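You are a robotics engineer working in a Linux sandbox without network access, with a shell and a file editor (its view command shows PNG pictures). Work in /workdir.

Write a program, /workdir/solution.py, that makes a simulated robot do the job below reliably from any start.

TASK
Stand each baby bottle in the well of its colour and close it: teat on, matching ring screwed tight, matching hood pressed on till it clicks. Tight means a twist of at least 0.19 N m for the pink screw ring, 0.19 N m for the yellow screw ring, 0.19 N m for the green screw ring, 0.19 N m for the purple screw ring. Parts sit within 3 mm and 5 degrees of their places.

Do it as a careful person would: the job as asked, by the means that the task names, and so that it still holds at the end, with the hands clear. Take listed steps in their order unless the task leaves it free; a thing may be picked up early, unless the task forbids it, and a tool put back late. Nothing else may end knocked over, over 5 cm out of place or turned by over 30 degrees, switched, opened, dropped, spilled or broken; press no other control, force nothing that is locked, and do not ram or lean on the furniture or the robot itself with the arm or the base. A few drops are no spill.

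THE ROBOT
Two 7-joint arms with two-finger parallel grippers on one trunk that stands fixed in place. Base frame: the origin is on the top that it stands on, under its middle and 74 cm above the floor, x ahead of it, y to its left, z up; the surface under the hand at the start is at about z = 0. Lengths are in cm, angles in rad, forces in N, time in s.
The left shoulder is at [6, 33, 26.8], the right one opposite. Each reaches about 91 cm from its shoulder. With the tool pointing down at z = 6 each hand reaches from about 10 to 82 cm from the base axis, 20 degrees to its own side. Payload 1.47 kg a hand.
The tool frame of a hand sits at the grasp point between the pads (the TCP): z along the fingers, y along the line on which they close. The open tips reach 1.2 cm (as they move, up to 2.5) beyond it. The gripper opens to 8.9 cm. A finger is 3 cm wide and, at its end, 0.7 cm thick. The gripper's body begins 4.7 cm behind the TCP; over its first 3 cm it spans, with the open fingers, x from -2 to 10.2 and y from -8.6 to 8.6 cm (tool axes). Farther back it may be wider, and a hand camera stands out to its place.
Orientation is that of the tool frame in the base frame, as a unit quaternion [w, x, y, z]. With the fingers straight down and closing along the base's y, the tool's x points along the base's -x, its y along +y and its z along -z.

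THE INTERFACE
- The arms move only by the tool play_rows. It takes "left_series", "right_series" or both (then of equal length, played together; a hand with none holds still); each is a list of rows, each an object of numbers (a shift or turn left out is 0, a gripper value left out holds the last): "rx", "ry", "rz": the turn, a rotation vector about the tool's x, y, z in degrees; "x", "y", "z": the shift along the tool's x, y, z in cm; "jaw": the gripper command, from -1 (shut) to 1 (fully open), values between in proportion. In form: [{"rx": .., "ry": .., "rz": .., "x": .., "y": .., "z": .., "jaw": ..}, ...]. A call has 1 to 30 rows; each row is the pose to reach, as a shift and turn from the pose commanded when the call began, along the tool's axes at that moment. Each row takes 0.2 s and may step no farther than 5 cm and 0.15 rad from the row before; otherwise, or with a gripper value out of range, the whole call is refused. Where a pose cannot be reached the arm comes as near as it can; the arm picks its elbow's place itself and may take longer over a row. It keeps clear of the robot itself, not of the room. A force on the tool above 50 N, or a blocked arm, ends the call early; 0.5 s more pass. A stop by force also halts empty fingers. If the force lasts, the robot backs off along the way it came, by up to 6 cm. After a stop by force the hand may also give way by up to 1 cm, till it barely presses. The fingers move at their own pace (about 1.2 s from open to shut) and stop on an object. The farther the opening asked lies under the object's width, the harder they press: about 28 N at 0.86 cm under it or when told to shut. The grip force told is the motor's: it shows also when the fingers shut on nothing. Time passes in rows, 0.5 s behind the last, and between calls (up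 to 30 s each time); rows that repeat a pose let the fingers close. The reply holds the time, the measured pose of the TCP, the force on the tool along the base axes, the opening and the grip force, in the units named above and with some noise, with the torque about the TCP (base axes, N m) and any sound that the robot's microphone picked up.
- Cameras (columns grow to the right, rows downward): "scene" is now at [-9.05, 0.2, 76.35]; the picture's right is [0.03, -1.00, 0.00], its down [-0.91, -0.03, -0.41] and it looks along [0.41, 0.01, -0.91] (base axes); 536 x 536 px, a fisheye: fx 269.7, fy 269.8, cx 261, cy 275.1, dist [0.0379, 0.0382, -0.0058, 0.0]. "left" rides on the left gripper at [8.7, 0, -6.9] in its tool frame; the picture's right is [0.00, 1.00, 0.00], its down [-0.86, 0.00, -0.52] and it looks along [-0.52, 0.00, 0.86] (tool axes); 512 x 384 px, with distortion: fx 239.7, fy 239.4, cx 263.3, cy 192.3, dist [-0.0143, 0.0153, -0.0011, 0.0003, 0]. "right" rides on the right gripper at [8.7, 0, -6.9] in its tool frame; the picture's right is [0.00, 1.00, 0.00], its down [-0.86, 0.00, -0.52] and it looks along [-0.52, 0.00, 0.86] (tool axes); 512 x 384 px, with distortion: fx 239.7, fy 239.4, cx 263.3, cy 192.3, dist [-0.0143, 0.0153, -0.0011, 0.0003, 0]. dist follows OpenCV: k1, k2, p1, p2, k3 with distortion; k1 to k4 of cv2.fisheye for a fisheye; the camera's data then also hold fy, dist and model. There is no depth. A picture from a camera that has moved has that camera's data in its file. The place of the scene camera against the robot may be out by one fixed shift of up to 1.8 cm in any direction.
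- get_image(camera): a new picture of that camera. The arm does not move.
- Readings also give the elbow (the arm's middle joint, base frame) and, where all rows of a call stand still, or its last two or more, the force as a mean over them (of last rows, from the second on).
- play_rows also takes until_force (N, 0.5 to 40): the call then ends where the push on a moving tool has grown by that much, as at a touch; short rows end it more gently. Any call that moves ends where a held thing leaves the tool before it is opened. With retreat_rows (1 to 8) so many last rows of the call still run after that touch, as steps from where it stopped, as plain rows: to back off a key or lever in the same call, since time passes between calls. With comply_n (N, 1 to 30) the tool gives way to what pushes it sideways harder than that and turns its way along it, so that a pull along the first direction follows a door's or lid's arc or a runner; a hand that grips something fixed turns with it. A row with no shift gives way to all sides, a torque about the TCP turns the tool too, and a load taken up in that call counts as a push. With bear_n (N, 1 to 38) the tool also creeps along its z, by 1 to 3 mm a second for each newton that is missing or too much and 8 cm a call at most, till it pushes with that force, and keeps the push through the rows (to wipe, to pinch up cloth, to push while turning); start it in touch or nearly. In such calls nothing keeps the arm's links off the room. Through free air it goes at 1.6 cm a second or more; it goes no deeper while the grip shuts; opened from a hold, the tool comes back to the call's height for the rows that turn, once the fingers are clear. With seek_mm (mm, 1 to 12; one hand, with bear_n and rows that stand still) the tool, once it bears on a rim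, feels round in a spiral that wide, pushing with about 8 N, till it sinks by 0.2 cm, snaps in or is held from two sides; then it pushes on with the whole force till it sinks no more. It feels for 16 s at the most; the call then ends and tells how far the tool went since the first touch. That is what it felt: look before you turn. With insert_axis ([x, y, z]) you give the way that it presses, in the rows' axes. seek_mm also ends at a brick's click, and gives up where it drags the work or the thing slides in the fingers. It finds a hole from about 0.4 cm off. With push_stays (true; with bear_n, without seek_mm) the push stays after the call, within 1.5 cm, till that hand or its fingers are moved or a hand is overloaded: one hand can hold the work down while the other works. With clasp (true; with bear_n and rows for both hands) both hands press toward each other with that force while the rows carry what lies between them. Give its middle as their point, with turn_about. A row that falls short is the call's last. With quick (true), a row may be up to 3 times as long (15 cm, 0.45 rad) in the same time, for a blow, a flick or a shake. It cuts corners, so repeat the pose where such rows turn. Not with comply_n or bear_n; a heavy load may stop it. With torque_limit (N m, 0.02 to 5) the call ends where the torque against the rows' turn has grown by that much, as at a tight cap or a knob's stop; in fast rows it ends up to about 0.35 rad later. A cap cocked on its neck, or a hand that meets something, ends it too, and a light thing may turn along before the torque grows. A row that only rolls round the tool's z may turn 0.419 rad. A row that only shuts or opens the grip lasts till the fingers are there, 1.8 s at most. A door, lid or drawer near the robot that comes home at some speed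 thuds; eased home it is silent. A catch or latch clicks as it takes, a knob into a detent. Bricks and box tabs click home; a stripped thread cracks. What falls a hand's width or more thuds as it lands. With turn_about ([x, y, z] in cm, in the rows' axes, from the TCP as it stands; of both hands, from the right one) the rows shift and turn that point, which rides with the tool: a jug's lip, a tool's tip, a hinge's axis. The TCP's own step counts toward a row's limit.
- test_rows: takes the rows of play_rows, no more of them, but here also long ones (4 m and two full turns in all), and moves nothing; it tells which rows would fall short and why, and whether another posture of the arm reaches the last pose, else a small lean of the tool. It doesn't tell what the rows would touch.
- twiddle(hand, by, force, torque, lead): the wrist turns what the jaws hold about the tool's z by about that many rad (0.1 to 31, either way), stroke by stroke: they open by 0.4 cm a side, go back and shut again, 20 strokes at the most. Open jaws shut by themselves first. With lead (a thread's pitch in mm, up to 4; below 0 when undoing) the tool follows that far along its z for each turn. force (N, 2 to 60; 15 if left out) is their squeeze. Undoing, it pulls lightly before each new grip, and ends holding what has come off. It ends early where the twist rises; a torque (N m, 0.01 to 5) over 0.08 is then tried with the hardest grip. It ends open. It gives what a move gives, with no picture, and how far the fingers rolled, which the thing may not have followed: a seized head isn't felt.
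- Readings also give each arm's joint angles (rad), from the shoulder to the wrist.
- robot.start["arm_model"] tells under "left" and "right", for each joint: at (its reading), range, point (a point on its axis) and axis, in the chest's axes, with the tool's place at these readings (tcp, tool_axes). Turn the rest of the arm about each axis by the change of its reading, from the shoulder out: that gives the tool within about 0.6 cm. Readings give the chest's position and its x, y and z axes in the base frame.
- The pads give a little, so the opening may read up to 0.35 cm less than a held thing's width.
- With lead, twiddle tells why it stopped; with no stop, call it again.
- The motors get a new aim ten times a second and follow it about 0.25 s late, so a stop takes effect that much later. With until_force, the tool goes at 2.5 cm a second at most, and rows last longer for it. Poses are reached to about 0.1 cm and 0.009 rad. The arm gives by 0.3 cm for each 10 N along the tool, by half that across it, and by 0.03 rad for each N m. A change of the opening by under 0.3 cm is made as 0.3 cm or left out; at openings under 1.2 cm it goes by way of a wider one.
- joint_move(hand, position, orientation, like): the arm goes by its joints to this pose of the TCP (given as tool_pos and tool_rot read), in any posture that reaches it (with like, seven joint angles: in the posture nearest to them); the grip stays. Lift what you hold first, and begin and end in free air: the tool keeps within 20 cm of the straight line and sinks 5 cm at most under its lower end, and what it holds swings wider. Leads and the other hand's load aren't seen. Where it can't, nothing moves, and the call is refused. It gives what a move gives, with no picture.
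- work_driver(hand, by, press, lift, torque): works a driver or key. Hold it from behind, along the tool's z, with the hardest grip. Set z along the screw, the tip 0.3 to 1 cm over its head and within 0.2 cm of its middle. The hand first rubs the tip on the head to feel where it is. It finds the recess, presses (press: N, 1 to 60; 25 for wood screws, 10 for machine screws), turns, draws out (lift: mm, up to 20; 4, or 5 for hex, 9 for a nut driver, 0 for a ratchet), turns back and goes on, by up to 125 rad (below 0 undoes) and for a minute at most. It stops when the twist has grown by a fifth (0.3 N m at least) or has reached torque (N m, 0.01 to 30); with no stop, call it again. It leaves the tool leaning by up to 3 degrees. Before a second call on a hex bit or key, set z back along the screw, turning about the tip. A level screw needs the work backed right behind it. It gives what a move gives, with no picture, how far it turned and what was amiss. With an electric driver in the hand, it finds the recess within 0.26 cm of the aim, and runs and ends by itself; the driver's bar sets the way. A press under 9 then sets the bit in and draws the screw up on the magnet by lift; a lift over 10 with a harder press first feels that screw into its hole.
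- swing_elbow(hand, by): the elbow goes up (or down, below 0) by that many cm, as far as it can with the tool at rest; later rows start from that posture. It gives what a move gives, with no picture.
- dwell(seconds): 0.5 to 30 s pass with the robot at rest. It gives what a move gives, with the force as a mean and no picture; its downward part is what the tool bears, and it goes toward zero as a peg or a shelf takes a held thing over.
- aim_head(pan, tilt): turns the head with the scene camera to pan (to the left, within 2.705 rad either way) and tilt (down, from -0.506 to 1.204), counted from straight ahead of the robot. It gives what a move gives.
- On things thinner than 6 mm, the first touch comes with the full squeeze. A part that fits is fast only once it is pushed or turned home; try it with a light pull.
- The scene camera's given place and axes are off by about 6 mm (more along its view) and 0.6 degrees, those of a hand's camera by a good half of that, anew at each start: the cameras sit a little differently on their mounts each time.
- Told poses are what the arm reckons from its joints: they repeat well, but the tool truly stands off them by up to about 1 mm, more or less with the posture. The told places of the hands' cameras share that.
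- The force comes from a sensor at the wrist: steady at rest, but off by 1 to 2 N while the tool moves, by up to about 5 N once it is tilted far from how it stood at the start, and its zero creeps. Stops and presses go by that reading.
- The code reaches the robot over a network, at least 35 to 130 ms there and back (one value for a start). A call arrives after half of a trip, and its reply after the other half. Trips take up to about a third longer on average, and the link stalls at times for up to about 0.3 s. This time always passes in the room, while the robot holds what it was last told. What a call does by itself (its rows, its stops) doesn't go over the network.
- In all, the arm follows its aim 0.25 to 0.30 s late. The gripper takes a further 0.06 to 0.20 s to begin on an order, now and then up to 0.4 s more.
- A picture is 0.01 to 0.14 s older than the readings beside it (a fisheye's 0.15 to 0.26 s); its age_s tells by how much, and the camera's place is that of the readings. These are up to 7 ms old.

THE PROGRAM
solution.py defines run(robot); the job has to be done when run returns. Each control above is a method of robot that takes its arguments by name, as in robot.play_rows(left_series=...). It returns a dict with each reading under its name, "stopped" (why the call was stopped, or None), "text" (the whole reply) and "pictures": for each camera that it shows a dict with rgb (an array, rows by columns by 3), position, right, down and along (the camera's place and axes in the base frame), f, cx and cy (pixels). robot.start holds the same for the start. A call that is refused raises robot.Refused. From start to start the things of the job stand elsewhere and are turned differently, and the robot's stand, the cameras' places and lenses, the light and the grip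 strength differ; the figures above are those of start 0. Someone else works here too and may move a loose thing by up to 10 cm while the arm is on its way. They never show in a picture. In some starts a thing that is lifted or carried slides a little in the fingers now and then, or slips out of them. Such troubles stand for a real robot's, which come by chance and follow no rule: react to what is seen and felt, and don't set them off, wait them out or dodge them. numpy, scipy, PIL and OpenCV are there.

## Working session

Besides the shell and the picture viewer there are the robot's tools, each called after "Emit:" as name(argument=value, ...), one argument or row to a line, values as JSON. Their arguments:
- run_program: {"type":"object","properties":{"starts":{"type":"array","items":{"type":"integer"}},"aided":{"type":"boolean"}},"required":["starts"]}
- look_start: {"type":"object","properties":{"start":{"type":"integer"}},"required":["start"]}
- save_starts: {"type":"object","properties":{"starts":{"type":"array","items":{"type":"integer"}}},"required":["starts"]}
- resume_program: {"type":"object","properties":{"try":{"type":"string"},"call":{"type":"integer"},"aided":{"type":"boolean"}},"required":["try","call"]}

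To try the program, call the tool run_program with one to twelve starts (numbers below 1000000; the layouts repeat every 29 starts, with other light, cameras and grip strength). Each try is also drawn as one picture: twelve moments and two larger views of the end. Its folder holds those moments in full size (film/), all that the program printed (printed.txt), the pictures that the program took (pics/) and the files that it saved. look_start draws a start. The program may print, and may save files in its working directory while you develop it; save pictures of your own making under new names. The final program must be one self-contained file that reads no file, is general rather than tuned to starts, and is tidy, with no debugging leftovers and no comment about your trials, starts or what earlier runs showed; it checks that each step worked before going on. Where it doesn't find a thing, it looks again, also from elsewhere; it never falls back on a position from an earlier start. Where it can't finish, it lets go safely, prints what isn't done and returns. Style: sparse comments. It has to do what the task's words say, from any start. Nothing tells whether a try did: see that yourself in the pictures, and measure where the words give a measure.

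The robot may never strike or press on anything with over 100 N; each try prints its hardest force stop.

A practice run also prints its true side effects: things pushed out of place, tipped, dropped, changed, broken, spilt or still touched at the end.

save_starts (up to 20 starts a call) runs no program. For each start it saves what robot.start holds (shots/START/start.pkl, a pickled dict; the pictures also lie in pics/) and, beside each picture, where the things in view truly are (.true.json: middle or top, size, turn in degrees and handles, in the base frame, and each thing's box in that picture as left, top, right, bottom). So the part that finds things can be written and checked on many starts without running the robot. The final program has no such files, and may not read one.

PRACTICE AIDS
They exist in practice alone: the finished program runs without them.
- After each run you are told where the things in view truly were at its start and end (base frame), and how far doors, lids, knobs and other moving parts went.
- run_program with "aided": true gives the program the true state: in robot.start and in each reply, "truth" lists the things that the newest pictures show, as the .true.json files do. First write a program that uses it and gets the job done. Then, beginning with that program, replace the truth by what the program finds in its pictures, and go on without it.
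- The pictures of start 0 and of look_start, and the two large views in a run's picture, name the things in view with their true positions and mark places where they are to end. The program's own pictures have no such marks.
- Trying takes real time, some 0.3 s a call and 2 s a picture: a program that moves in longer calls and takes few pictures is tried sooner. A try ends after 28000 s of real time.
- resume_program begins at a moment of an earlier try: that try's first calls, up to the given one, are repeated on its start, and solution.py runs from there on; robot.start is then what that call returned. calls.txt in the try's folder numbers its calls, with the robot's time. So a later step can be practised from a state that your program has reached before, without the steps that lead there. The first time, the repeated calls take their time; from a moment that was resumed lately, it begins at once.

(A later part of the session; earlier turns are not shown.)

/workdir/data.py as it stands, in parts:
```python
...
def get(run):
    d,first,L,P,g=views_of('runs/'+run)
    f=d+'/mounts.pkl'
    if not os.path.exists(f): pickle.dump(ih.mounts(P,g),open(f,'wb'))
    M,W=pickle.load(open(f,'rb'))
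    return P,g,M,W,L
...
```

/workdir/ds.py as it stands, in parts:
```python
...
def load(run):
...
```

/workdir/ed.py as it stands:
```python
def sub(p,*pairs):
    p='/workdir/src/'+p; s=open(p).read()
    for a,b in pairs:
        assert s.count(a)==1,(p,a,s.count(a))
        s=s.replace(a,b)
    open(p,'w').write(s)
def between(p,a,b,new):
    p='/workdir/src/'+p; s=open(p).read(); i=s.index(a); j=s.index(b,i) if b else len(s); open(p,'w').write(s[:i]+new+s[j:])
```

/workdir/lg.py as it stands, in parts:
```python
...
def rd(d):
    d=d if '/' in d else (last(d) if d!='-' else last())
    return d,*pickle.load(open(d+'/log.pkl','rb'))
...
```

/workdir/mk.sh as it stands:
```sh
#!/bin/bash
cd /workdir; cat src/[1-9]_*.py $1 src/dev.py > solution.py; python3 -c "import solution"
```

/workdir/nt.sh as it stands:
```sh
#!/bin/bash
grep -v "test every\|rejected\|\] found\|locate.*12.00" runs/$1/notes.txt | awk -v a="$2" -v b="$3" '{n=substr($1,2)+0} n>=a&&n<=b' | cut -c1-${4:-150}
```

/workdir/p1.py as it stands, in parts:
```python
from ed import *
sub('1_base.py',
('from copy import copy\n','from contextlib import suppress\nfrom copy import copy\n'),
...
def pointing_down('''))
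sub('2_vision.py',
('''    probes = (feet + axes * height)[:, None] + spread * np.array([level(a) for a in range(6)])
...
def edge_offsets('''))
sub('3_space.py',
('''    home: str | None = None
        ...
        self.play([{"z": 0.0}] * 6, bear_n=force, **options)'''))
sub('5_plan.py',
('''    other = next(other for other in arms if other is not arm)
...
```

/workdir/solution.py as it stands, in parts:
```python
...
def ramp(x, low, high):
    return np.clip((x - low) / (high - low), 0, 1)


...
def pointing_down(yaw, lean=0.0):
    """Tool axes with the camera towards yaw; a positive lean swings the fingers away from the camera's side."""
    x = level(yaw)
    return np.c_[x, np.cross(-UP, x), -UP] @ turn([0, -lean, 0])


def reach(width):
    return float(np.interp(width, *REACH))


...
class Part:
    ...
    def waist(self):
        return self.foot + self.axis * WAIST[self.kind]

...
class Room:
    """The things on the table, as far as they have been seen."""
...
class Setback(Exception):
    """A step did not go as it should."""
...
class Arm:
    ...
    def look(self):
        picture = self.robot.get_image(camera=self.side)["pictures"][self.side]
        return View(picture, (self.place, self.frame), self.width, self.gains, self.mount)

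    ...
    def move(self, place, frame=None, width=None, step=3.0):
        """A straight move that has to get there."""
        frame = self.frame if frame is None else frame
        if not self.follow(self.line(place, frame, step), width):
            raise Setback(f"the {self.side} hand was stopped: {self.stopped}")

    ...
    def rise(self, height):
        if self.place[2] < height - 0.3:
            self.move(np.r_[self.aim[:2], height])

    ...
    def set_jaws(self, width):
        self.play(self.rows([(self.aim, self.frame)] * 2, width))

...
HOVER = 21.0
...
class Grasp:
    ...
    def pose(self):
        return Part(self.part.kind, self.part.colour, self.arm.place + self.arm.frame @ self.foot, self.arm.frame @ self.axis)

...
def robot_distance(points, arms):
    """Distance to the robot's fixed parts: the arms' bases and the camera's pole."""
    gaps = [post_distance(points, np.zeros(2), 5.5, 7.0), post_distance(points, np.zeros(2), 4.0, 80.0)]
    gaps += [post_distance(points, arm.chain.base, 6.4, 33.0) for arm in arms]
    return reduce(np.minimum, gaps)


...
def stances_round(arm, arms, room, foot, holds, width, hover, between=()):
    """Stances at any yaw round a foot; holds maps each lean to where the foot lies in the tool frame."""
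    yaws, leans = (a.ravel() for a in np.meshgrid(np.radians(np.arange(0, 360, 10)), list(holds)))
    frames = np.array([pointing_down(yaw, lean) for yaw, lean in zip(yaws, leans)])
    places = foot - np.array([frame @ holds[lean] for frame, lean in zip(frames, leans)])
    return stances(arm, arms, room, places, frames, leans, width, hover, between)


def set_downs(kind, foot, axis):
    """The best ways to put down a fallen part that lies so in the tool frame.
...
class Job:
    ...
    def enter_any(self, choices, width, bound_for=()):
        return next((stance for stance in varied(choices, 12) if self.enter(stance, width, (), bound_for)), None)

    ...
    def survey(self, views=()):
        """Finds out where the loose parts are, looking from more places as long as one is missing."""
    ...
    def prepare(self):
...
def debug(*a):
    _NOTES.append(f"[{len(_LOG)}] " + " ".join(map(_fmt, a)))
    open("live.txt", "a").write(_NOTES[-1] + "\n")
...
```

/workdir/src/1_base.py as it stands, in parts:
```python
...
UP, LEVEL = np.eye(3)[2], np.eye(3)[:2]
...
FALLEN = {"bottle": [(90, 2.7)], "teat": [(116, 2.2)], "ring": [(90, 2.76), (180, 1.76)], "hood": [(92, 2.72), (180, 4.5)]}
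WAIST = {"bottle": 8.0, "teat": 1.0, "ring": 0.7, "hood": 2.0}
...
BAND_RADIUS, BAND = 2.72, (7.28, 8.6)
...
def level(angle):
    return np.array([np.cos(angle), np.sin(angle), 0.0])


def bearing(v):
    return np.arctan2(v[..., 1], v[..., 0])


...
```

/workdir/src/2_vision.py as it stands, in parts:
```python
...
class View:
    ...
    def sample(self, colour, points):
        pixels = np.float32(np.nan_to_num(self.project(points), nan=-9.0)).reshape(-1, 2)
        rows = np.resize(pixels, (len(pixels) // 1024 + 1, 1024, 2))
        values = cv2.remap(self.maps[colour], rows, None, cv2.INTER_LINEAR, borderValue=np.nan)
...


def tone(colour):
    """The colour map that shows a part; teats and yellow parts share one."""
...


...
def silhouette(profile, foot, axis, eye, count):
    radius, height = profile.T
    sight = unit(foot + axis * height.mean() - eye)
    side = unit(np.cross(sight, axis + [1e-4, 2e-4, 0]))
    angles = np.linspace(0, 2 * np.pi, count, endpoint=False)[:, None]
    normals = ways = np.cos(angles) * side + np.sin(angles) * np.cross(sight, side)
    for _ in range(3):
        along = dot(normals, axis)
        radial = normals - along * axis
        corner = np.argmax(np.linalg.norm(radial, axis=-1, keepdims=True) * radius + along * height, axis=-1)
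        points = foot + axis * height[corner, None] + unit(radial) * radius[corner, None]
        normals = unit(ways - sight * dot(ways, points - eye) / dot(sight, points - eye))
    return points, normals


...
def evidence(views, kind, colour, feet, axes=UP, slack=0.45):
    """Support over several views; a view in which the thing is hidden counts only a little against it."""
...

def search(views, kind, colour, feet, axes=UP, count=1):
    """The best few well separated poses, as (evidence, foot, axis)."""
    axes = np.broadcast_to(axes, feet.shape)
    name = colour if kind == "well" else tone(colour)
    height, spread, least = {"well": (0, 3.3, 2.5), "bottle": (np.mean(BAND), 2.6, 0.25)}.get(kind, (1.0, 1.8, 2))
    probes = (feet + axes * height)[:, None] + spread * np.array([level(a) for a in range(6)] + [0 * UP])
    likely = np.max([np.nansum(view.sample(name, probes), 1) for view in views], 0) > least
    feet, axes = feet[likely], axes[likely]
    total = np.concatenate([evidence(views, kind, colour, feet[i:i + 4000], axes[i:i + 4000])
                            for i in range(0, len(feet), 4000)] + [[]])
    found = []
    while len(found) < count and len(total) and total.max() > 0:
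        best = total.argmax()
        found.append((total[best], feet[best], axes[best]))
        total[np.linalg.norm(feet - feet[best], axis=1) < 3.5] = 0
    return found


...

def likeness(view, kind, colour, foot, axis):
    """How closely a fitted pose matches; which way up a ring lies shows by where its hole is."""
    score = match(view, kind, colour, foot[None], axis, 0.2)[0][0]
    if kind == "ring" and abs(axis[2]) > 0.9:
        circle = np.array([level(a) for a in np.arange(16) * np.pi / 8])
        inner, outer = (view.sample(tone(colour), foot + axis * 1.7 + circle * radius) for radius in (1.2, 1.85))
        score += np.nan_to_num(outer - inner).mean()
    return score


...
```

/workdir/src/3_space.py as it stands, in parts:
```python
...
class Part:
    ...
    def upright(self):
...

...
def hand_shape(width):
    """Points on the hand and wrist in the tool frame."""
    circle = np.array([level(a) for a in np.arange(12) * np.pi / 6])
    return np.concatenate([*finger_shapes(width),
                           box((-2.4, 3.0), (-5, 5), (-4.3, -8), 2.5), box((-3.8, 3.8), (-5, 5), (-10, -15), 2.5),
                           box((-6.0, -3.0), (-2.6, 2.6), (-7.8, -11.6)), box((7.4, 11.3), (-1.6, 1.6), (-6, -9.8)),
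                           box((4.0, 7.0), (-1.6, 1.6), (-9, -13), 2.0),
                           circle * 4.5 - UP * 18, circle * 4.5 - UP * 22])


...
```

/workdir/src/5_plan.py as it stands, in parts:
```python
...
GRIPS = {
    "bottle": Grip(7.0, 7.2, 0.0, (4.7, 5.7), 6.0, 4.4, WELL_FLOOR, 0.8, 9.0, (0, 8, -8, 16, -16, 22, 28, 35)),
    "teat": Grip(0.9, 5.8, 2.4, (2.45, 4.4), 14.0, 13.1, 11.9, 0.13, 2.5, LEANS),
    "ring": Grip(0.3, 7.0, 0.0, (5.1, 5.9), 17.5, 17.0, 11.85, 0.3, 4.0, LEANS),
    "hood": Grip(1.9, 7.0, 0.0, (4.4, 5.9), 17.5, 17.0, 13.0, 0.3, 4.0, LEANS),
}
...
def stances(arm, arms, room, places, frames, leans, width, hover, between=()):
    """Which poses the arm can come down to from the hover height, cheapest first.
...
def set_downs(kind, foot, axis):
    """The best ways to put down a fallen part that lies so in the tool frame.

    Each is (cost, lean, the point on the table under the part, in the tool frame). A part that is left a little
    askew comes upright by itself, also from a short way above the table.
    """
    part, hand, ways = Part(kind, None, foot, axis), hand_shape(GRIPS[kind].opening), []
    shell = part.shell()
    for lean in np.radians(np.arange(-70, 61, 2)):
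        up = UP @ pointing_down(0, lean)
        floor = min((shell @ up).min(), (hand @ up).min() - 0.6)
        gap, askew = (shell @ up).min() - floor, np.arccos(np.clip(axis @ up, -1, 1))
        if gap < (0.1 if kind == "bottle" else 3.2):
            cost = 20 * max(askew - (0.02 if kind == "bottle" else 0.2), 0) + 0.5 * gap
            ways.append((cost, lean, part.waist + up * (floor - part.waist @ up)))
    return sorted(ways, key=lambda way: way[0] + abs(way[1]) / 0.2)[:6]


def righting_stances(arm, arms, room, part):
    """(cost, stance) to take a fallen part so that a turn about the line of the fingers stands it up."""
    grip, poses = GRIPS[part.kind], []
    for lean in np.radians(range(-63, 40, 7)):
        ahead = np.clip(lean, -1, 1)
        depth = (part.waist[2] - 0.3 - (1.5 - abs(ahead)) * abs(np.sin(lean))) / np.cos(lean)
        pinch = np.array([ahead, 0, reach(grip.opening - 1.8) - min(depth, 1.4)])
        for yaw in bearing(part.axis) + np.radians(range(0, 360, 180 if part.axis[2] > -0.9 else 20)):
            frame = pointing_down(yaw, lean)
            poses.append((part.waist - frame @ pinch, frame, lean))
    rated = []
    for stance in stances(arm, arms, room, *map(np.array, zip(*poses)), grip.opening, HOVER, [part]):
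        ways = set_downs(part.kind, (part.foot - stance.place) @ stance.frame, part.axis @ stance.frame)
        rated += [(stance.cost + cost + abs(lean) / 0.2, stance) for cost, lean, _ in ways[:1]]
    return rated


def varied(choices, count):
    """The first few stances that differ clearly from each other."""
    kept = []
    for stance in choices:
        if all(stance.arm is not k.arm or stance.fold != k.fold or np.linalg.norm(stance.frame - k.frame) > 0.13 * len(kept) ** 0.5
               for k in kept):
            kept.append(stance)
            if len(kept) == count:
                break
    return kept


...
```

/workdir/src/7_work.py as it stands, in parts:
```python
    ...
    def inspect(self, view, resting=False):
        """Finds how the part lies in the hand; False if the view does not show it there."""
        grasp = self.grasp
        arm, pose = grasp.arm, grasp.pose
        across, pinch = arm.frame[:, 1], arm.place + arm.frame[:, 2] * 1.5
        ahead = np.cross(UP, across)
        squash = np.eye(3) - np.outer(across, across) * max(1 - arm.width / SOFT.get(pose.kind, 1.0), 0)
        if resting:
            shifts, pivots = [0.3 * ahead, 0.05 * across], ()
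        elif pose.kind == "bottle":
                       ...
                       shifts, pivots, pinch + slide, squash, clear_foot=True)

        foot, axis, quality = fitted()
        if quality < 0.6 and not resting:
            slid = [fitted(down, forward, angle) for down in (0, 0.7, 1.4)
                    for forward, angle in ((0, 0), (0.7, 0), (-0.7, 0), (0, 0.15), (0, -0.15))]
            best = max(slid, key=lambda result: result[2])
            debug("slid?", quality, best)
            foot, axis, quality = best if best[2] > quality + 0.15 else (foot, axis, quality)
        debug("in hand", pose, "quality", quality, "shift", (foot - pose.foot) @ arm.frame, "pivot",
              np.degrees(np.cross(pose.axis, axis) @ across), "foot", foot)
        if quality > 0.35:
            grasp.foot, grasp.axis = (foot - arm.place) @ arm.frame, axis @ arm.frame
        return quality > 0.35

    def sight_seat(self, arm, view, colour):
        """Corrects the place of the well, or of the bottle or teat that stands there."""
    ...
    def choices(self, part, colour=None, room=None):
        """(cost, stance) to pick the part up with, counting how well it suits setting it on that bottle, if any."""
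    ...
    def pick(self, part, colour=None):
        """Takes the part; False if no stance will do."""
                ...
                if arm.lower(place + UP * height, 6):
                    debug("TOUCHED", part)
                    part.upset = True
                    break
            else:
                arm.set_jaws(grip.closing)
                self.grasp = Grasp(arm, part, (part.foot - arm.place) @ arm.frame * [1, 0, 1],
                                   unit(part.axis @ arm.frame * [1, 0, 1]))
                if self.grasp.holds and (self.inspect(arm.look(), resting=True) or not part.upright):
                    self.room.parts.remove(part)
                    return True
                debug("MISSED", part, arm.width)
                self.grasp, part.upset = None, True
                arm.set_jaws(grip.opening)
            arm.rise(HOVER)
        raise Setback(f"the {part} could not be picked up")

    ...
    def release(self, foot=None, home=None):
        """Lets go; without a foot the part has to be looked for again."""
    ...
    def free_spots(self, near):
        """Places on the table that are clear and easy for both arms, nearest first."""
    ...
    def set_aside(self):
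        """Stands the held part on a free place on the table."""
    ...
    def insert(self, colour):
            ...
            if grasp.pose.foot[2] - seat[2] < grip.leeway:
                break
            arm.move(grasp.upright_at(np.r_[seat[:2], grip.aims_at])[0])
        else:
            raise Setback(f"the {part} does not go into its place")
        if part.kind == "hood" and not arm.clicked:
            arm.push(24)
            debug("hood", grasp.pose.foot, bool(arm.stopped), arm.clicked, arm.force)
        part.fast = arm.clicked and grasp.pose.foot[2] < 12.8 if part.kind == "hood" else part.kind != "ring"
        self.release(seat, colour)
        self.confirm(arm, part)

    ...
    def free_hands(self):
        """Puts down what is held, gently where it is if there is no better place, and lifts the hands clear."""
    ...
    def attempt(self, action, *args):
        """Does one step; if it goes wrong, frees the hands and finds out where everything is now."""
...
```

```bash
cd /workdir; python3 - <<'EOF'
from ed import *
between('2_vision.py','def search(views','def likeness(','''def best_poses(views, kind, colour, feet, axes, count):
    """The best few well separated poses, as (evidence, foot, axis)."""
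    total = np.concatenate([evidence(views, kind, colour, feet[i:i + 4000], axes[i:i + 4000])
                            for i in range(0, len(feet), 4000)] + [[]])
    found = []
    while len(found) < count and len(total) and total.max() > 0:
        best = total.argmax()
        found.append((total[best], feet[best], axes[best]))
        total[np.linalg.norm(feet - feet[best], axis=1) < 3.5] = 0
    return found


def search(views, kind, colour, feet, count=1):
    """Where among these places the thing stands upright."""
    name = colour if kind == "well" else tone(colour)
    height, spread, least = {"well": (0, 3.3, 2.5), "bottle": (np.mean(BAND), 2.6, 0.25)}.get(kind, (1.0, 1.8, 2))
    probes = feet[:, None] + UP * height + spread * circle(6)
    feet = feet[np.max([np.nansum(view.sample(name, probes), 1) for view in views], 0) > least]
    return best_poses(views, kind, colour, feet, np.broadcast_to(UP, feet.shape), count)


def search_fallen(views, kind, colour, spots, count=2):
    """How the part lies on its side or its head, with its waist over one of these spots."""
    found = []
    for degrees, height in FALLEN[kind]:
        tilt = np.radians(degrees)
        axes = np.sin(tilt) * circle(1 if degrees == 180 else 30) + np.cos(tilt) * UP
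        waists = spots + UP * (height + WAIST[kind] * np.cos(tilt))
        probes = waists[:, None] + np.r_[circle(6), 2 * circle(9)]
        shown = sum(np.nansum(view.sample(tone(colour), probes), 1) > (0.8 if kind == "bottle" else 3) for view in views)
        waists = waists[shown >= min(len(views), 2)]
        feet = (waists[:, None] - axes * WAIST[kind]).reshape(-1, 3)
        found += best_poses(views, kind, colour, feet, np.tile(axes, (len(waists), 1)), count)
    return found


''')
sub('2_vision.py',
('''        circle = np.array([level(a) for a in np.arange(16) * np.pi / 8])
''',''),('circle * radius','circle(16) * radius'),
('''        angles = np.linspace(0, 2 * np.pi, count, endpoint=False)
        radial = np.c_[np.cos(angles), np.sin(angles), 0 * angles]
''','''        radial = circle(count)
'''))
sub('1_base.py',('def bearing(v):','''def circle(count):
    return np.array([level(angle) for angle in np.linspace(0, 2 * np.pi, count, endpoint=False)])


def bearing(v):'''))
sub('3_space.py',('''    circle = np.array([level(a) for a in np.arange(12) * np.pi / 6])
''',''),('circle * 4.5 - UP * 18, circle * 4.5 - UP * 22','circle(12) * 4.5 - UP * 18, circle(12) * 4.5 - UP * 22'))
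sub('7_work.py',('''        part.fast = arm.clicked and grasp.pose.foot[2] < 12.8 if part.kind == "hood" else part.kind != "ring"
        self.release(seat, colour)
''','''        part.fast, deep = part.kind in ("bottle", "teat"), grasp.pose.foot[2] < 12.8
        self.release(seat, colour)
        part.fast |= part.kind == "hood" and deep and arm.clicked
'''))
EOF
cat > x1.py <<'EOF'

# dev only: tip some parts over, then let the program right them
def _tumble(self, part, lean, height, rng):
    orig = self.choices
    want = 22 if lean < 0 else (-40 if part.kind != "bottle" else -16)
    self.choices = lambda p, colour=None, room=None: sorted(orig(p), key=lambda e: e[0] + abs(np.degrees(e[1].lean) - want) / 2)
    ok = self.pick(part); del self.choices
    if not ok: return
    arm = self.grasp.arm
    spots = list(self.free_spots(part.spot))
    puts = [s for spot in spots[:3] for s in stances_round(arm, self.arms, self.room, spot + UP * height, {np.radians(lean): np.zeros(3)}, 7.0, HOVER)]
    put = self.enter_any(sorted(puts, key=lambda s: s.cost + 3 * rng.random()), None)
    if put is None:
        debug("NO TUMBLE"); return self.set_aside()
    arm.move(put.place); self.grasp = None; arm.set_jaws(8.5); arm.rise(HOVER); arm.look()
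    self.room.parts.append(Part("hood", "x", put.place * [1, 1, 0]))
    debug("TUMBLED", part, put.place)
def _work(self):
    self.prepare()
    rng = np.random.default_rng(int(self.robot.start["left_tool_pos"][0] * 1000))
    for kind, (lean, height) in (("ring", (-95, 9)), ("hood", [(-70, 6), (88, 13)][rng.integers(2)]), ("teat", (-85, 7.5)), ("bottle", (-62, 6.5))):
        parts = [p for p in self.room.parts if p.kind == kind and p.colour != "x" and robot_distance(p.foot, self.arms) > 18]
        part = parts[rng.integers(len(parts))]
        try: _tumble(self, part, lean, height, rng)
        except self.troubles as e: debug("TUMBLE FAILED", e); self.free_hands()
    self.room.parts = [p for p in self.room.parts if p.colour != "x"]
    self.survey()
    debug("START RIGHTING")
    for _ in range(9):
        fallen = [p for p in self.room.parts if p.upset]
        if not fallen: break
        def step(part=fallen[0]):
            if not self.pick(part): 
                part.upset = False; raise Setback("out of reach")
            self.set_aside()
        self.attempt(step)
Job.work = _work
EOF
./mk.sh x1.py; sed -i 's/search(\[v\], *kind, *colour, *feet, *axes/search([v],kind,colour,feet/' ev.py; python3 - <<'EOF'
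import time,pickle,numpy as np,solution as S
from solution import *
st=pickle.load(open('shots/0/start.pkl','rb'))
class R: start=st; Refused=KeyError
j=Job(R())
for kind,tilt,h in (("bottle",90,2.7),("teat",116,2.2),("ring",180,1.76),("hood",92,2.72),("hood",180,4.5)):
  for yaw in (0,1.57):
    t=np.radians(tilt); p=Part(kind,None,np.array([38,5,h]),level(yaw)*np.sin(t)+UP*np.cos(t)); j.room.parts=[p]
    t0=time.time(); c=j.choices(p)
    for cost,s in c[:2]:
        w=set_downs(kind,(p.foot-s.place)@s.frame,p.axis@s.frame)[0]
        print(kind,tilt,yaw,len(c),round(cost,1),s.arm.side,s.fold,round(np.degrees(s.lean)),s.place,'put',round(np.degrees(w[1])),round(w[0],1),round(time.time()-t0,1))
EOF
```

```text
bottle 90 0 66 7.9 left 0 21 [45.94  5.    3.57] put -68 0.0 0.6
bottle 90 0 66 7.9 left 0 35 [45.96  5.    3.7 ] put -54 0.0 0.6
bottle 90 1.57 88 7.8 left 0 35 [38.01 12.96  3.7 ] put -54 0.0 0.7
bottle 90 1.57 88 7.8 left 0 21 [38.01 12.94  3.57] put -68 0.0 0.7
teat 116 0 98 10.4 left 0 35 [39.11  5.    3.13] put -70 1.2 0.8
teat 116 0 98 10.5 right 0 35 [39.11  5.    3.13] put -70 1.2 0.8
teat 116 1.57 108 10.4 left 0 35 [38.    6.11  3.13] put -70 1.2 0.9
teat 116 1.57 108 10.5 right 0 35 [38.    6.11  3.13] put -70 1.2 0.9
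ring 180 0 489 33.5 left 0 28 [37.77  5.4   2.97] put -70 24.9 3.7
ring 180 0 489 33.5 left 0 28 [37.56  5.16  2.97] put -70 24.9 3.7
ring 180 1.57 507 33.5 left 0 28 [37.6   5.23  2.97] put -70 24.9 3.5
ring 180 1.57 507 33.5 left 0 28 [37.84  5.44  2.97] put -70 24.9 3.5
hood 92 0 95 7.2 left 0 21 [39.95  5.    3.55] put -60 0.1 0.9
hood 92 0 95 7.3 left 0 35 [39.97  5.    3.68] put -46 0.2 0.9
hood 92 1.57 107 7.2 left 0 21 [38.    6.95  3.55] put -60 0.1 0.8
hood 92 1.57 107 7.2 left 0 35 [38.    6.97  3.68] put -46 0.2 0.8
hood 180 0 491 33.6 left 0 28 [37.97  5.03  3.46] put -70 25.0 3.5
hood 180 0 491 33.6 left 0 28 [37.98  5.04  3.46] put -70 25.0 3.5
hood 180 1.57 505 33.6 left 0 28 [37.97  5.03  3.46] put -70 25.0 3.3
hood 180 1.57 505 33.6 left 0 28 [37.96  5.02  3.46] put -70 25.0 3.3
```

```bash
cd /workdir; python3 - <<'EOF'
from ed import *
between('5_plan.py','def righting_stances(','def varied(','''def righting_stances(arm, arms, room, part):
    """(cost, stance) to take a fallen part so that a turn about the line of the fingers stands it up."""
    grip, rated = GRIPS[part.kind], []
    headlong = part.axis[2] < -0.9
    for lean in np.radians(range(-61, 40, 7)):
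        ahead = np.clip(lean, -1, 1)
        depth = (part.waist[2] - 0.3 - (1.5 - abs(ahead)) * abs(np.sin(lean))) / np.cos(lean)
        pinch = np.array([ahead, 0, reach(grip.opening - 1.8) - min(depth, 1.4)])
        for yaws in [np.radians(range(0, 360, 15))] if headlong else bearing(part.axis) + np.array([[0], [np.pi]]):
            frames = np.array([pointing_down(yaw, lean) for yaw in yaws])
            places = part.waist - frames @ pinch
            for cost, put_lean, _ in set_downs(part.kind, (part.foot - places[0]) @ frames[0], part.axis @ frames[0])[:1]:
                picks = stances(arm, arms, room, places, frames, 0 * yaws + lean, grip.opening, HOVER, [part])
                rated += [(pick.cost + cost + abs(put_lean) / 0.2, pick) for pick in picks]
    return rated


''')
sub('5_plan.py',('np.arange(-70, 61, 2)','range(-84, 61, 2)'),('+ 0.5 * gap\n','+ 0.5 * gap + 3 * ramp(-lean, 1.0, 1.5)\n'))
EOF
./mk.sh x1.py; cat > t10.py <<'EOF'
import time,pickle,numpy as np,solution as S
from solution import *
st=pickle.load(open('shots/0/start.pkl','rb'))
class R: start=st; Refused=KeyError
j=Job(R())
for kind,tilt,h in (("bottle",90,2.7),("teat",116,2.2),("ring",180,1.76),("hood",92,2.72),("hood",180,4.5)):
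  for yaw in (0,):
    t=np.radians(tilt); p=Part(kind,None,np.array([38,5,h]),level(yaw)*np.sin(t)+UP*np.cos(t)); j.room.parts=[p]
    t0=time.time(); c=j.choices(p); seen=set()
    for cost,s in c:
        if s.lean in seen or len(seen)>2: continue
        seen.add(s.lean)
        w=set_downs(kind,(p.foot-s.place)@s.frame,p.axis@s.frame)
        puts=stances_round(s.arm,j.arms,Room(),np.array([38,5,0]),{w[0][1]:w[0][2]},7,HOVER)
        print(kind,tilt,yaw,len(c),round(cost,1),s.arm.side,s.fold,round(np.degrees(s.lean)),s.place,'put',round(np.degrees(w[0][1])),round(w[0][0],1),len(puts),puts and (puts[0].place,puts[0].fold,round(puts[0].cost,1)),round(time.time()-t0,1))
EOF
python3 t10.py
```

```text
bottle 90 0 66 7.9 left 0 37 [45.96  5.    3.72] put -52 0.0 57 (array([37.21,  5.66,  8.02]), np.int64(0), np.float64(4.8)) 1.1
bottle 90 0 66 8.1 left 0 30 [45.94  5.    3.65] put -58 0.4 52 (array([37.27,  5.61,  8.06]), np.int64(0), np.float64(5.2)) 1.2
bottle 90 0 66 8.7 left 0 -33 [45.95  5.    3.68] put 56 0.0 59 (array([37.15,  5.49,  8.01]), np.int64(0), np.float64(4.9)) 1.2
teat 116 0 97 11.3 left 0 37 [39.12  5.    3.13] put -66 2.3 38 (array([37.31,  3.81,  2.91]), np.int64(0), np.float64(6.5)) 1.3
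teat 116 0 97 11.4 right 0 -61 [39.3   5.    3.13] put 44 1.4 56 (array([36.91,  4.09,  4.13]), np.int64(0), np.float64(3.9)) 1.3
teat 116 0 97 12.6 left 0 30 [39.09  5.    3.14] put -74 3.5 37 (array([37.53,  3.7 ,  4.22]), np.int64(0), np.float64(7.2)) 1.4
ring 180 0 1125 30.7 left 0 -61 [37.38  5.62  2.69] put 52 20.8 59 (array([36.4 ,  5.92,  5.81]), np.int64(0), np.float64(4.5)) 1.2
ring 180 0 1125 31.9 left 0 37 [37.68  5.55  2.98] put -82 21.5 29 (array([38.35,  3.04,  5.46]), np.int64(0), np.float64(7.9)) 1.3
ring 180 0 1125 32.2 left 0 -54 [37.42  5.58  2.82] put 54 22.7 59 (array([36.33,  5.97,  6.22]), np.int64(0), np.float64(4.7)) 1.3
hood 92 0 96 7.3 left 0 37 [39.98  5.    3.7 ] put -44 0.2 56 (array([37.2 ,  5.67,  2.98]), np.int64(0), np.float64(3.8)) 1.3
hood 92 0 96 7.3 left 0 23 [39.95  5.    3.57] put -58 0.2 45 (array([37.3 ,  5.59,  2.86]), np.int64(0), np.float64(5.1)) 1.3
hood 92 0 96 7.3 left 0 30 [39.96  5.    3.63] put -50 0.3 47 (array([37.26,  5.62,  2.94]), np.int64(0), np.float64(4.4)) 1.4
hood 180 0 1141 30.7 left 0 -61 [37.83  5.17  3.78] put 52 20.8 60 (array([36.9 ,  5.63,  5.81]), np.int64(0), np.float64(4.5)) 1.2
hood 180 0 1141 31.5 left 0 37 [37.99  5.01  3.55] put -84 20.9 27 (array([37.85,  4.12,  5.75]), np.int64(0), np.float64(8.1)) 1.2
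hood 180 0 1141 32.5 left 0 -54 [37.92  5.08  3.75] put 52 23.3 60 (array([36.93,  5.62,  5.81]), np.int64(0), np.float64(4.5)) 1.2
```

Emit:
run_program(
  starts=[0,1,4,12,14,17],
  aided=true,
)

```text
start 0: the program ran to its end; ended at 161 s after 92 calls; force stops 0; side effects: none; picture: runs/031_start0/film.png
truly, at the start (base frame, cm): pink baby bottle middle [52.7, -27.6, 5.8], turned 43.0 degrees; bottle teat middle [21.4, 38.7, 2.2], turned -135.0 degrees; yellow baby bottle middle [32.6, 26.2, 5.8], turned -28.0 degrees; bottle teat middle [18.7, -21.4, 2.2], turned -134.0 degrees; green baby bottle middle [9.5, -11.4, 5.8], turned 1.0 degrees; bottle teat middle [33.0, -10.7, 2.2], turned -52.0 degrees; purple baby bottle middle [41.8, 19.4, 5.8], turned 0.0 degrees; bottle teat middle [8.3, 18.9, 2.2], turned 135.0 degrees; pink screw ring middle [35.6, -20.5, 0.9], turned 109.0 degrees; pink bottle hood middle [32.7, 14.9, 2.3], turned -77.0 degrees; yellow screw ring middle [30.2, -42.7, 0.9], turned 113.0 degrees; yellow bottle hood middle [42.4, 6.7, 2.3], turned -77.0 degrees; green screw ring middle [34.3, 2.3, 0.9], turned -90.0 degrees; green bottle hood middle [42.3, -48.3, 2.3], turned 76.0 degrees; purple screw ring middle [17.9, 28.8, 0.9], turned 16.0 degrees; purple bottle hood middle [43.0, -3.4, 2.3], turned -75.0 degrees
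truly, at the end (base frame, cm): pink baby bottle middle [52.7, -27.6, 5.8], turned 43.0 degrees; bottle teat middle [21.4, 38.7, 2.2], turned -135.0 degrees; yellow baby bottle middle [32.6, 26.2, 5.8], turned -28.0 degrees; bottle teat middle [18.7, -21.4, 2.2], turned -134.0 degrees; green baby bottle middle [9.5, -11.4, 5.8], turned 1.0 degrees; bottle teat middle [33.0, -10.7, 2.2], turned -52.0 degrees; purple baby bottle middle [41.8, 19.4, 5.8], turned 0.0 degrees; bottle teat middle [8.3, 18.9, 2.2], turned 135.0 degrees; pink screw ring middle [35.6, -20.5, 0.9], turned 109.0 degrees; pink bottle hood middle [32.7, 14.9, 2.3], turned -77.0 degrees; yellow screw ring middle [55.1, -45.3, 0.9], turned 149.0 degrees; yellow bottle hood middle [42.4, 6.7, 2.3], turned -77.0 degrees; green screw ring middle [34.3, 2.3, 0.9], turned -90.0 degrees; green bottle hood middle [42.3, -48.3, 2.3], turned 76.0 degrees; purple screw ring middle [17.9, 28.8, 0.9], turned 16.0 degrees; purple bottle hood middle [47.4, -3.5, 2.7], turned 33.0 degrees
6, 0.3))
               ~~~~~^^^^^^^^^^^^^^^^^^^^^^^^^^^^^^^^^^^^^^^^^^^^^^^^^^^^^^^^^^^^
  File "solution.py", line 241, in match
    inside = view.sample(name, points - normals * np.minimum(slack, depth / 2))
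  File "solution.py", line 163, in sample
    values = cv2.remap(self.maps[colour], rows, None, cv2.INTER_LINEAR, borderValue=np.nan)
                       ~~~~~~~~~^^^^^^^^
KeyError: 'x'

start 1: the program ran to its end; ended at 168 s after 96 calls; force stops 0; side effects: none; picture: runs/031_start1/film.png
truly, at the start (base frame, cm): pink baby bottle middle [11.1, -10.6, 5.8], turned 98.0 degrees; yellow baby bottle middle [42.2, 45.2, 5.8], turned 25.0 degrees; bottle teat middle [33.7, 23.3, 2.2], turned -136.0 degrees; green baby bottle middle [17.0, 1.1, 5.8], turned -21.0 degrees; bottle teat middle [33.5, -41.6, 2.2], turned 81.0 degrees; purple baby bottle middle [32.6, 34.2, 5.8], turned -133.0 degrees; bottle teat middle [9.7, 15.7, 2.2], turned 38.0 degrees; pink screw ring middle [9.7, -19.6, 0.9], turned 75.0 degrees; pink bottle hood middle [41.1, 10.0, 2.3], turned -151.0 degrees; yellow screw ring middle [36.7, -12.8, 0.9], turned 175.0 degrees; yellow bottle hood middle [28.6, 56.8, 2.3], turned -163.0 degrees; green screw ring middle [42.5, 24.1, 0.9], turned -41.0 degrees; green bottle hood middle [46.9, -21.3, 2.3], turned -86.0 degrees; purple screw ring middle [25.4, 44.7, 0.9], turned -178.0 degrees; purple bottle hood middle [35.2, 0.2, 2.3], turned -167.0 degrees; leaflet middle [59.3, 9.3, 13.3], turned -94.0 degrees
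truly, at the end (base frame, cm): pink baby bottle middle [11.1, -10.6, 5.8], turned 98.0 degrees; bottle teat middle [24.4, 36.7, 2.2], turned -26.0 degrees; yellow baby bottle middle [42.2, 45.2, 5.8], turned 25.0 degrees; bottle teat middle [33.7, 23.3, 2.2], turned -136.0 degrees; green baby bottle middle [17.0, 1.1, 5.8], turned -21.0 degrees; bottle teat middle [33.5, -41.6, 2.2], turned 81.0 degrees; purple baby bottle middle [32.6, 34.2, 5.8], turned -133.0 degrees; bottle teat middle [9.7, 15.7, 2.2], turned 38.0 degrees; pink screw ring middle [9.7, -19.6, 0.9], turned 75.0 degrees; pink bottle hood middle [41.1, 10.0, 2.3], turned -151.0 degrees; yellow screw ring middle [36.7, -12.8, 0.9], turned 175.0 degrees; green screw ring middle [56.7, 46.1, 0.9], turned 17.0 degrees; green bottle hood middle [44.4, -21.6, 2.7], turned 157.0 degrees; purple bottle hood middle [35.2, 0.2, 2.3], turned -167.0 degrees
6, 0.3))
               ~~~~~^^^^^^^^^^^^^^^^^^^^^^^^^^^^^^^^^^^^^^^^^^^^^^^^^^^^^^^^^^^^
  File "solution.py", line 241, in match
    inside = view.sample(name, points - normals * np.minimum(slack, depth / 2))
  File "solution.py", line 163, in sample
    values = cv2.remap(self.maps[colour], rows, None, cv2.INTER_LINEAR, borderValue=np.nan)
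                       ~~~~~~~~~^^^^^^^^
KeyError: 'x'

start 4: the program ran to its end; ended at 128 s after 72 calls; force stops 0; side effects: none; picture: runs/031_start4/film.png
truly, at the start (base frame, cm): pink baby bottle middle [42.9, 5.1, 5.8], turned -95.0 degrees; bottle teat middle [42.8, 60.2, 2.2], turned -124.0 degrees; yellow baby bottle middle [17.8, 19.7, 5.8], turned 134.0 degrees; bottle teat middle [45.6, 24.1, 2.2], turned -173.0 degrees; green baby bottle middle [35.3, -16.0, 5.8], turned -113.0 degrees; bottle teat middle [18.2, -2.6, 2.2], turned 132.0 degrees; purple baby bottle middle [36.7, 41.4, 5.8], turned -57.0 degrees; bottle teat middle [37.3, 19.6, 2.2], turned 177.0 degrees; pink screw ring middle [44.8, -12.9, 0.9], turned 113.0 degrees; pink bottle hood middle [19.0, 44.5, 2.3], turned 139.0 degrees; yellow screw ring middle [12.4, -13.4, 0.9], turned -151.0 degrees; yellow bottle hood middle [44.7, 51.4, 2.3], turned 26.0 degrees; green screw ring middle [33.4, 55.3, 0.9], turned 7.0 degrees; green bottle hood middle [36.8, -30.5, 2.3], turned 21.0 degrees; purple bottle hood middle [34.8, 1.2, 2.3], turned 177.0 degrees; leaflet middle [61.8, 23.9, 13.3], turned -84.0 degrees
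truly, at the end (base frame, cm): pink baby bottle middle [42.9, 5.1, 5.8], turned -95.0 degrees; bottle teat middle [42.8, 60.2, 2.2], turned -124.0 degrees; yellow baby bottle middle [17.8, 19.7, 5.8], turned 134.0 degrees; bottle teat middle [45.6, 24.1, 2.2], turned -173.0 degrees; green baby bottle middle [35.3, -16.0, 5.8], turned -113.0 degrees; bottle teat middle [18.2, -2.6, 2.2], turned 132.0 degrees; purple baby bottle middle [36.7, 41.4, 5.8], turned -57.0 degrees; bottle teat middle [37.3, 19.6, 2.2], turned 177.0 degrees; pink screw ring middle [44.8, -12.9, 0.9], turned 113.0 degrees; pink bottle hood middle [19.0, 44.5, 2.3], turned 139.0 degrees; yellow screw ring middle [12.4, -13.4, 0.9], turned -151.0 degrees; green screw ring middle [54.3, -8.3, 0.9], turned -135.0 degrees; green bottle hood middle [36.8, -30.5, 2.3], turned 21.0 degrees; purple bottle hood middle [34.8, 1.2, 2.3], turned 177.0 degrees; leaflet middle [61.8, 23.9, 13.3], turned -84.0 degrees
6, 0.3))
               ~~~~~^^^^^^^^^^^^^^^^^^^^^^^^^^^^^^^^^^^^^^^^^^^^^^^^^^^^^^^^^^^^
  File "solution.py", line 241, in match
    inside = view.sample(name, points - normals * np.minimum(slack, depth / 2))
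  File "solution.py", line 163, in sample
    values = cv2.remap(self.maps[colour], rows, None, cv2.INTER_LINEAR, borderValue=np.nan)
                       ~~~~~~~~~^^^^^^^^
KeyError: 'x'

start 12: the program ran to its end; ended at 188 s after 108 calls; force stops 0; side effects: none; picture: runs/031_start12/film.png
truly, at the start (base frame, cm): pink baby bottle middle [43.9, -10.2, 5.8], turned -138.0 degrees; bottle teat middle [24.8, 43.4, 2.2], turned 91.0 degrees; yellow baby bottle middle [48.0, 28.8, 5.8], turned 179.0 degrees; bottle teat middle [51.8, -34.7, 2.2], turned -155.0 degrees; green baby bottle middle [33.3, -33.7, 5.8], turned -154.0 degrees; bottle teat middle [19.5, -38.6, 2.2], turned 114.0 degrees; purple baby bottle middle [42.5, 3.9, 5.8], turned 76.0 degrees; bottle teat middle [13.7, 14.6, 2.2], turned -169.0 degrees; pink screw ring middle [28.3, -24.9, 0.9], turned -101.0 degrees; pink bottle hood middle [37.9, 15.7, 2.3], turned 169.0 degrees; yellow screw ring middle [33.8, -1.5, 0.9], turned -177.0 degrees; yellow bottle hood middle [34.6, 27.9, 2.3], turned 103.0 degrees; green screw ring middle [34.5, 6.7, 0.9], turned 96.0 degrees; green bottle hood middle [43.1, -46.5, 2.3], turned -10.0 degrees; purple screw ring middle [16.4, 23.5, 0.9], turned -69.0 degrees; purple bottle hood middle [41.8, -22.8, 2.3], turned 163.0 degrees
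truly, at the end (base frame, cm): pink baby bottle middle [43.9, -10.2, 5.8], turned -138.0 degrees; bottle teat middle [24.8, 43.4, 2.2], turned 91.0 degrees; yellow baby bottle middle [48.0, 28.8, 5.8], turned 179.0 degrees; bottle teat middle [51.8, -34.7, 2.2], turned -155.0 degrees; green baby bottle middle [33.3, -33.7, 5.8], turned -155.0 degrees; bottle teat middle [19.5, -38.6, 2.2], turned 114.0 degrees; purple baby bottle middle [42.5, 3.9, 5.8], turned 76.0 degrees; bottle teat middle [13.7, 14.6, 2.2], turned -169.0 degrees; pink screw ring middle [28.3, -24.9, 0.9], turned -101.0 degrees; pink bottle hood middle [37.9, 15.7, 2.3], turned 169.0 degrees; yellow screw ring middle [52.2, 46.4, 0.9], turned 21.0 degrees; yellow bottle hood middle [34.6, 27.9, 2.3], turned 103.0 degrees; green screw ring middle [34.5, 6.7, 0.9], turned 96.0 degrees; green bottle hood middle [51.9, -49.2, 2.3], turned 143.0 degrees; purple screw ring middle [16.4, 23.5, 0.9], turned -69.0 degrees; purple bottle hood middle [41.8, -22.8, 2.3], turned 163.0 degrees
6, 0.3))
               ~~~~~^^^^^^^^^^^^^^^^^^^^^^^^^^^^^^^^^^^^^^^^^^^^^^^^^^^^^^^^^^^^
  File "solution.py", line 241, in match
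    inside = view.sample(name, points - normals * np.minimum(slack, depth / 2))
  File "solution.py", line 163, in sample
    values = cv2.remap(self.maps[colour], rows, None, cv2.INTER_LINEAR, borderValue=np.nan)
                       ~~~~~~~~~^^^^^^^^
KeyError: 'x'

start 14: the program ran to its end; ended at 162 s after 94 calls; force stops 0; side effects: none; picture: runs/031_start14/film.png
truly, at the start (base frame, cm): pink baby bottle middle [46.2, -12.8, 5.8], turned -83.0 degrees; bottle teat middle [39.5, 40.9, 2.2], turned -178.0 degrees; yellow baby bottle middle [19.6, 35.7, 5.8], turned -140.0 degrees; bottle teat middle [8.1, -9.9, 2.2], turned 71.0 degrees; green baby bottle middle [17.6, -6.2, 5.8], turned -145.0 degrees; bottle teat middle [6.0, -18.1, 2.2], turned -2.0 degrees; purple baby bottle middle [35.2, -9.0, 5.8], turned -80.0 degrees; bottle teat middle [34.3, -31.1, 2.2], turned 122.0 degrees; pink screw ring middle [44.2, -34.2, 0.9], turned 164.0 degrees; pink bottle hood middle [35.1, 13.2, 2.3], turned -51.0 degrees; yellow screw ring middle [34.4, -42.9, 0.9], turned 94.0 degrees; yellow bottle hood middle [38.2, 29.4, 2.3], turned 71.0 degrees; green screw ring middle [32.7, 3.4, 0.9], turned -90.0 degrees; green bottle hood middle [24.2, -39.0, 2.3], turned 99.0 degrees; purple screw ring middle [30.1, 41.0, 0.9], turned 85.0 degrees; purple bottle hood middle [35.2, -20.9, 2.3], turned 169.0 degrees
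truly, at the end (base frame, cm): pink baby bottle middle [46.2, -12.8, 5.8], turned -83.0 degrees; bottle teat middle [39.5, 40.9, 2.2], turned -178.0 degrees; yellow baby bottle middle [19.6, 35.7, 5.8], turned -140.0 degrees; bottle teat middle [8.1, -9.9, 2.2], turned 71.0 degrees; green baby bottle middle [17.6, -6.2, 5.8], turned -145.0 degrees; bottle teat middle [6.0, -18.1, 2.2], turned -2.0 degrees; purple baby bottle middle [35.2, -9.0, 5.8], turned -80.0 degrees; bottle teat middle [34.3, -31.1, 2.2], turned 122.0 degrees; pink screw ring middle [44.2, -34.2, 0.9], turned 164.0 degrees; pink bottle hood middle [35.1, 13.2, 2.3], turned -51.0 degrees; yellow screw ring middle [34.4, -42.9, 0.9], turned 94.0 degrees; yellow bottle hood middle [38.2, 29.4, 2.3], turned 71.0 degrees; green screw ring middle [32.7, 3.4, 0.9], turned -90.0 degrees; green bottle hood middle [24.2, -39.0, 2.3], turned 99.0 degrees; purple screw ring middle [53.1, 46.3, 0.9], turned -180.0 degrees; purple bottle hood middle [42.1, 4.0, 2.7], turned -74.0 degrees
6, 0.3))
               ~~~~~^^^^^^^^^^^^^^^^^^^^^^^^^^^^^^^^^^^^^^^^^^^^^^^^^^^^^^^^^^^^
  File "solution.py", line 241, in match
    inside = view.sample(name, points - normals * np.minimum(slack, depth / 2))
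  File "solution.py", line 163, in sample
    values = cv2.remap(self.maps[colour], rows, None, cv2.INTER_LINEAR, borderValue=np.nan)
                       ~~~~~~~~~^^^^^^^^
KeyError: 'x'

start 17: the program ran to its end; ended at 170 s after 101 calls; force stops 0; side effects: none; picture: runs/031_start17/film.png
truly, at the start (base frame, cm): pink baby bottle middle [39.7, -60.7, 5.8], turned -7.0 degrees; bottle teat middle [29.1, 20.5, 2.2], turned 169.0 degrees; yellow baby bottle middle [44.7, 18.3, 5.8], turned -148.0 degrees; bottle teat middle [39.4, -12.7, 2.2], turned -127.0 degrees; bottle teat middle [27.4, -34.0, 2.2], turned 42.0 degrees; purple baby bottle middle [17.9, -14.5, 5.8], turned 98.0 degrees; bottle teat middle [10.4, -9.3, 2.2], turned -61.0 degrees; pink screw ring middle [40.4, -35.9, 0.9], turned -92.0 degrees; pink bottle hood middle [36.8, 5.0, 2.3], turned 85.0 degrees; yellow screw ring middle [38.8, -50.4, 0.9], turned 7.0 degrees; yellow bottle hood middle [42.2, 32.7, 2.3], turned 11.0 degrees; green screw ring middle [11.9, 3.0, 0.9], turned 38.0 degrees; green bottle hood middle [20.0, -37.9, 2.3], turned 86.0 degrees; purple screw ring middle [18.1, 19.4, 0.9], turned 66.0 degrees; purple bottle hood middle [38.7, -23.9, 2.3], turned -59.0 degrees; leaflet middle [59.2, -10.0, 13.3], turned -92.0 degrees
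truly, at the end (base frame, cm): pink baby bottle middle [39.7, -60.6, 5.8], turned -7.0 degrees; bottle teat middle [29.1, 20.5, 2.2], turned 169.0 degrees; yellow baby bottle middle [44.7, 18.3, 5.8], turned -148.0 degrees; bottle teat middle [39.4, -12.7, 2.2], turned -127.0 degrees; green baby bottle middle [24.2, -51.4, 5.8], turned -139.0 degrees; bottle teat middle [27.4, -34.0, 2.2], turned 42.0 degrees; purple baby bottle middle [17.9, -14.5, 5.8], turned 98.0 degrees; bottle teat middle [10.4, -9.3, 2.2], turned -61.0 degrees; pink screw ring middle [51.2, -45.9, 0.9], turned 90.0 degrees; pink bottle hood middle [36.8, 5.0, 2.3], turned 85.0 degrees; yellow screw ring middle [38.8, -50.4, 0.9], turned 7.0 degrees; yellow bottle hood middle [43.9, 41.8, 2.3], turned 167.0 degrees; green screw ring middle [11.9, 3.0, 0.9], turned 38.0 degrees; green bottle hood middle [20.0, -37.9, 2.3], turned 86.0 degrees; purple screw ring middle [18.1, 19.4, 0.9], turned 66.0 degrees; purple bottle hood middle [38.7, -23.9, 2.3], turned -59.0 degrees
6, 0.3))
               ~~~~~^^^^^^^^^^^^^^^^^^^^^^^^^^^^^^^^^^^^^^^^^^^^^^^^^^^^^^^^^^^^
  File "solution.py", line 241, in match
    inside = view.sample(name, points - normals * np.minimum(slack, depth / 2))
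  File "solution.py", line 163, in sample
    values = cv2.remap(self.maps[colour], rows, None, cv2.INTER_LINEAR, borderValue=np.nan)
                       ~~~~~~~~~^^^^^^^^
KeyError: 'x'
```

```bash
cd /workdir; sed -i 's/Part("hood", "x", put.place \* \[1, 1, 0\])/Part("hood", "pink", put.place * [1, 1, 0], home="x")/; s/p.colour != "x"/p.home != "x"/g' x1.py; ./mk.sh x1.py; ./nt.sh 031_start12 45 200 | grep -v "^ \|^Trace" | cut -c1-170 | head -30; python3 - <<'EOF'
from lg import *
import glob
for d in sorted(glob.glob('runs/031*')):
    _,f,L=rd(d); print(d,[(t['name'][:14],t['tilt']) for t in L[-1][2].get('truth',[]) if t['tilt']>5])
EOF
```

```text
[48] pick yellow ring [0. 0. 1.] left lean 22.00 fold 0 cost 4.55
[49] locate yellow ring 1.50 score 0.55 quality 0.89 [33.84 -1.41  0.  ] [0. 0. 1.] 1.91
[53] locate yellow ring 1.50 score 0.24 quality 0.69 [33.81 -1.48  0.  ] [0. 0. 1.] 1.00
[57] in hand yellow ring quality 0.31 shift [-0.13  0.01  0.05] pivot 0.00 foot [33.94 -1.52  0.  ]
[57] MISSED yellow ring 5.51
[63] pick yellow ring [0. 0. 1.] left lean 22.00 fold 0 cost 4.55
[64] locate yellow ring 1.50 score 0.55 quality 0.86 [33.92 -1.39  0.  ] [0. 0. 1.] 1.95
[64] locate yellow ring 1.50 score 0.49 quality 0.69 [32.43 -1.24  2.76] [1.   0.01 0.  ] 0.61
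[64] locate yellow ring 1.50 score 0.55 quality 0.88 [33.77 -1.36  1.76] [ 0.  0. -1.] 1.12
[68] locate yellow ring 1.50 score 0.23 quality 0.64 [33.89 -1.41  0.  ] [0. 0. 1.] 0.98
[68] locate yellow ring 1.50 score 0.30 quality 0.66 [33.66 -1.37  1.76] [ 0.  0. -1.] 0.61
[72] in hand yellow ring quality 0.49 shift [ 0.09 -0.01 -0.03] pivot 0.00 foot [33.79 -1.41 -0.  ]
[81] TUMBLED yellow ring [52. 44.  9.]
[86] pick green hood [0. 0. 1.] right lean 16.00 fold 0 cost 1.70
[87] locate green hood 1.50 score 0.54 quality 1.00 [ 43.12 -46.46   0.  ] [0. 0. 1.] 0.95
[90] locate green hood 1.50 score 0.48 quality 0.95 [ 43.11 -46.43   0.  ] [0. 0. 1.] 0.98
[94] in hand green hood quality 0.89 shift [ 0.04 -0.03 -0.01] pivot 0.00 foot [ 43.18 -46.36   0.  ]
[103] TUMBLED green hood [ 54. -50.   6.]
[107] pick teat [0. 0. 1.] right lean 16.00 fold 0 cost 1.44
runs/031_start0 [('yellow screw r', 180), ('purple bottle ', 90)]
runs/031_start1 [('green screw ri', 180), ('green bottle h', 90)]
runs/031_start12 [('yellow screw r', 180), ('green bottle h', 180)]
runs/031_start14 [('purple screw r', 180), ('purple bottle ', 90)]
runs/031_start17 [('pink screw rin', 180), ('yellow bottle ', 180)]
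runs/031_start4 [('green screw ri', 180)]
```

```bash
cd /workdir; python3 - <<'EOF'
from ed import *
sub('7_work.py',('''                if self.grasp.holds and (self.inspect(arm.look(), resting=True) or not part.upright):
''','''                if self.grasp.holds:
                    self.inspect(arm.look(), resting=True)
'''),('''best if best[2] > quality + 0.15 else''','''best if best[2] > max(quality + 0.15, 0.65) else'''),
('''        """Finds how the part lies in the hand; False if the view does not show it there."""''','''        """Finds how the part lies in the hand, also where it has slid."""'''),
('''        return quality > 0.35

''','''
'''))
EOF
./mk.sh x1.py
```

```text
(no output)
```

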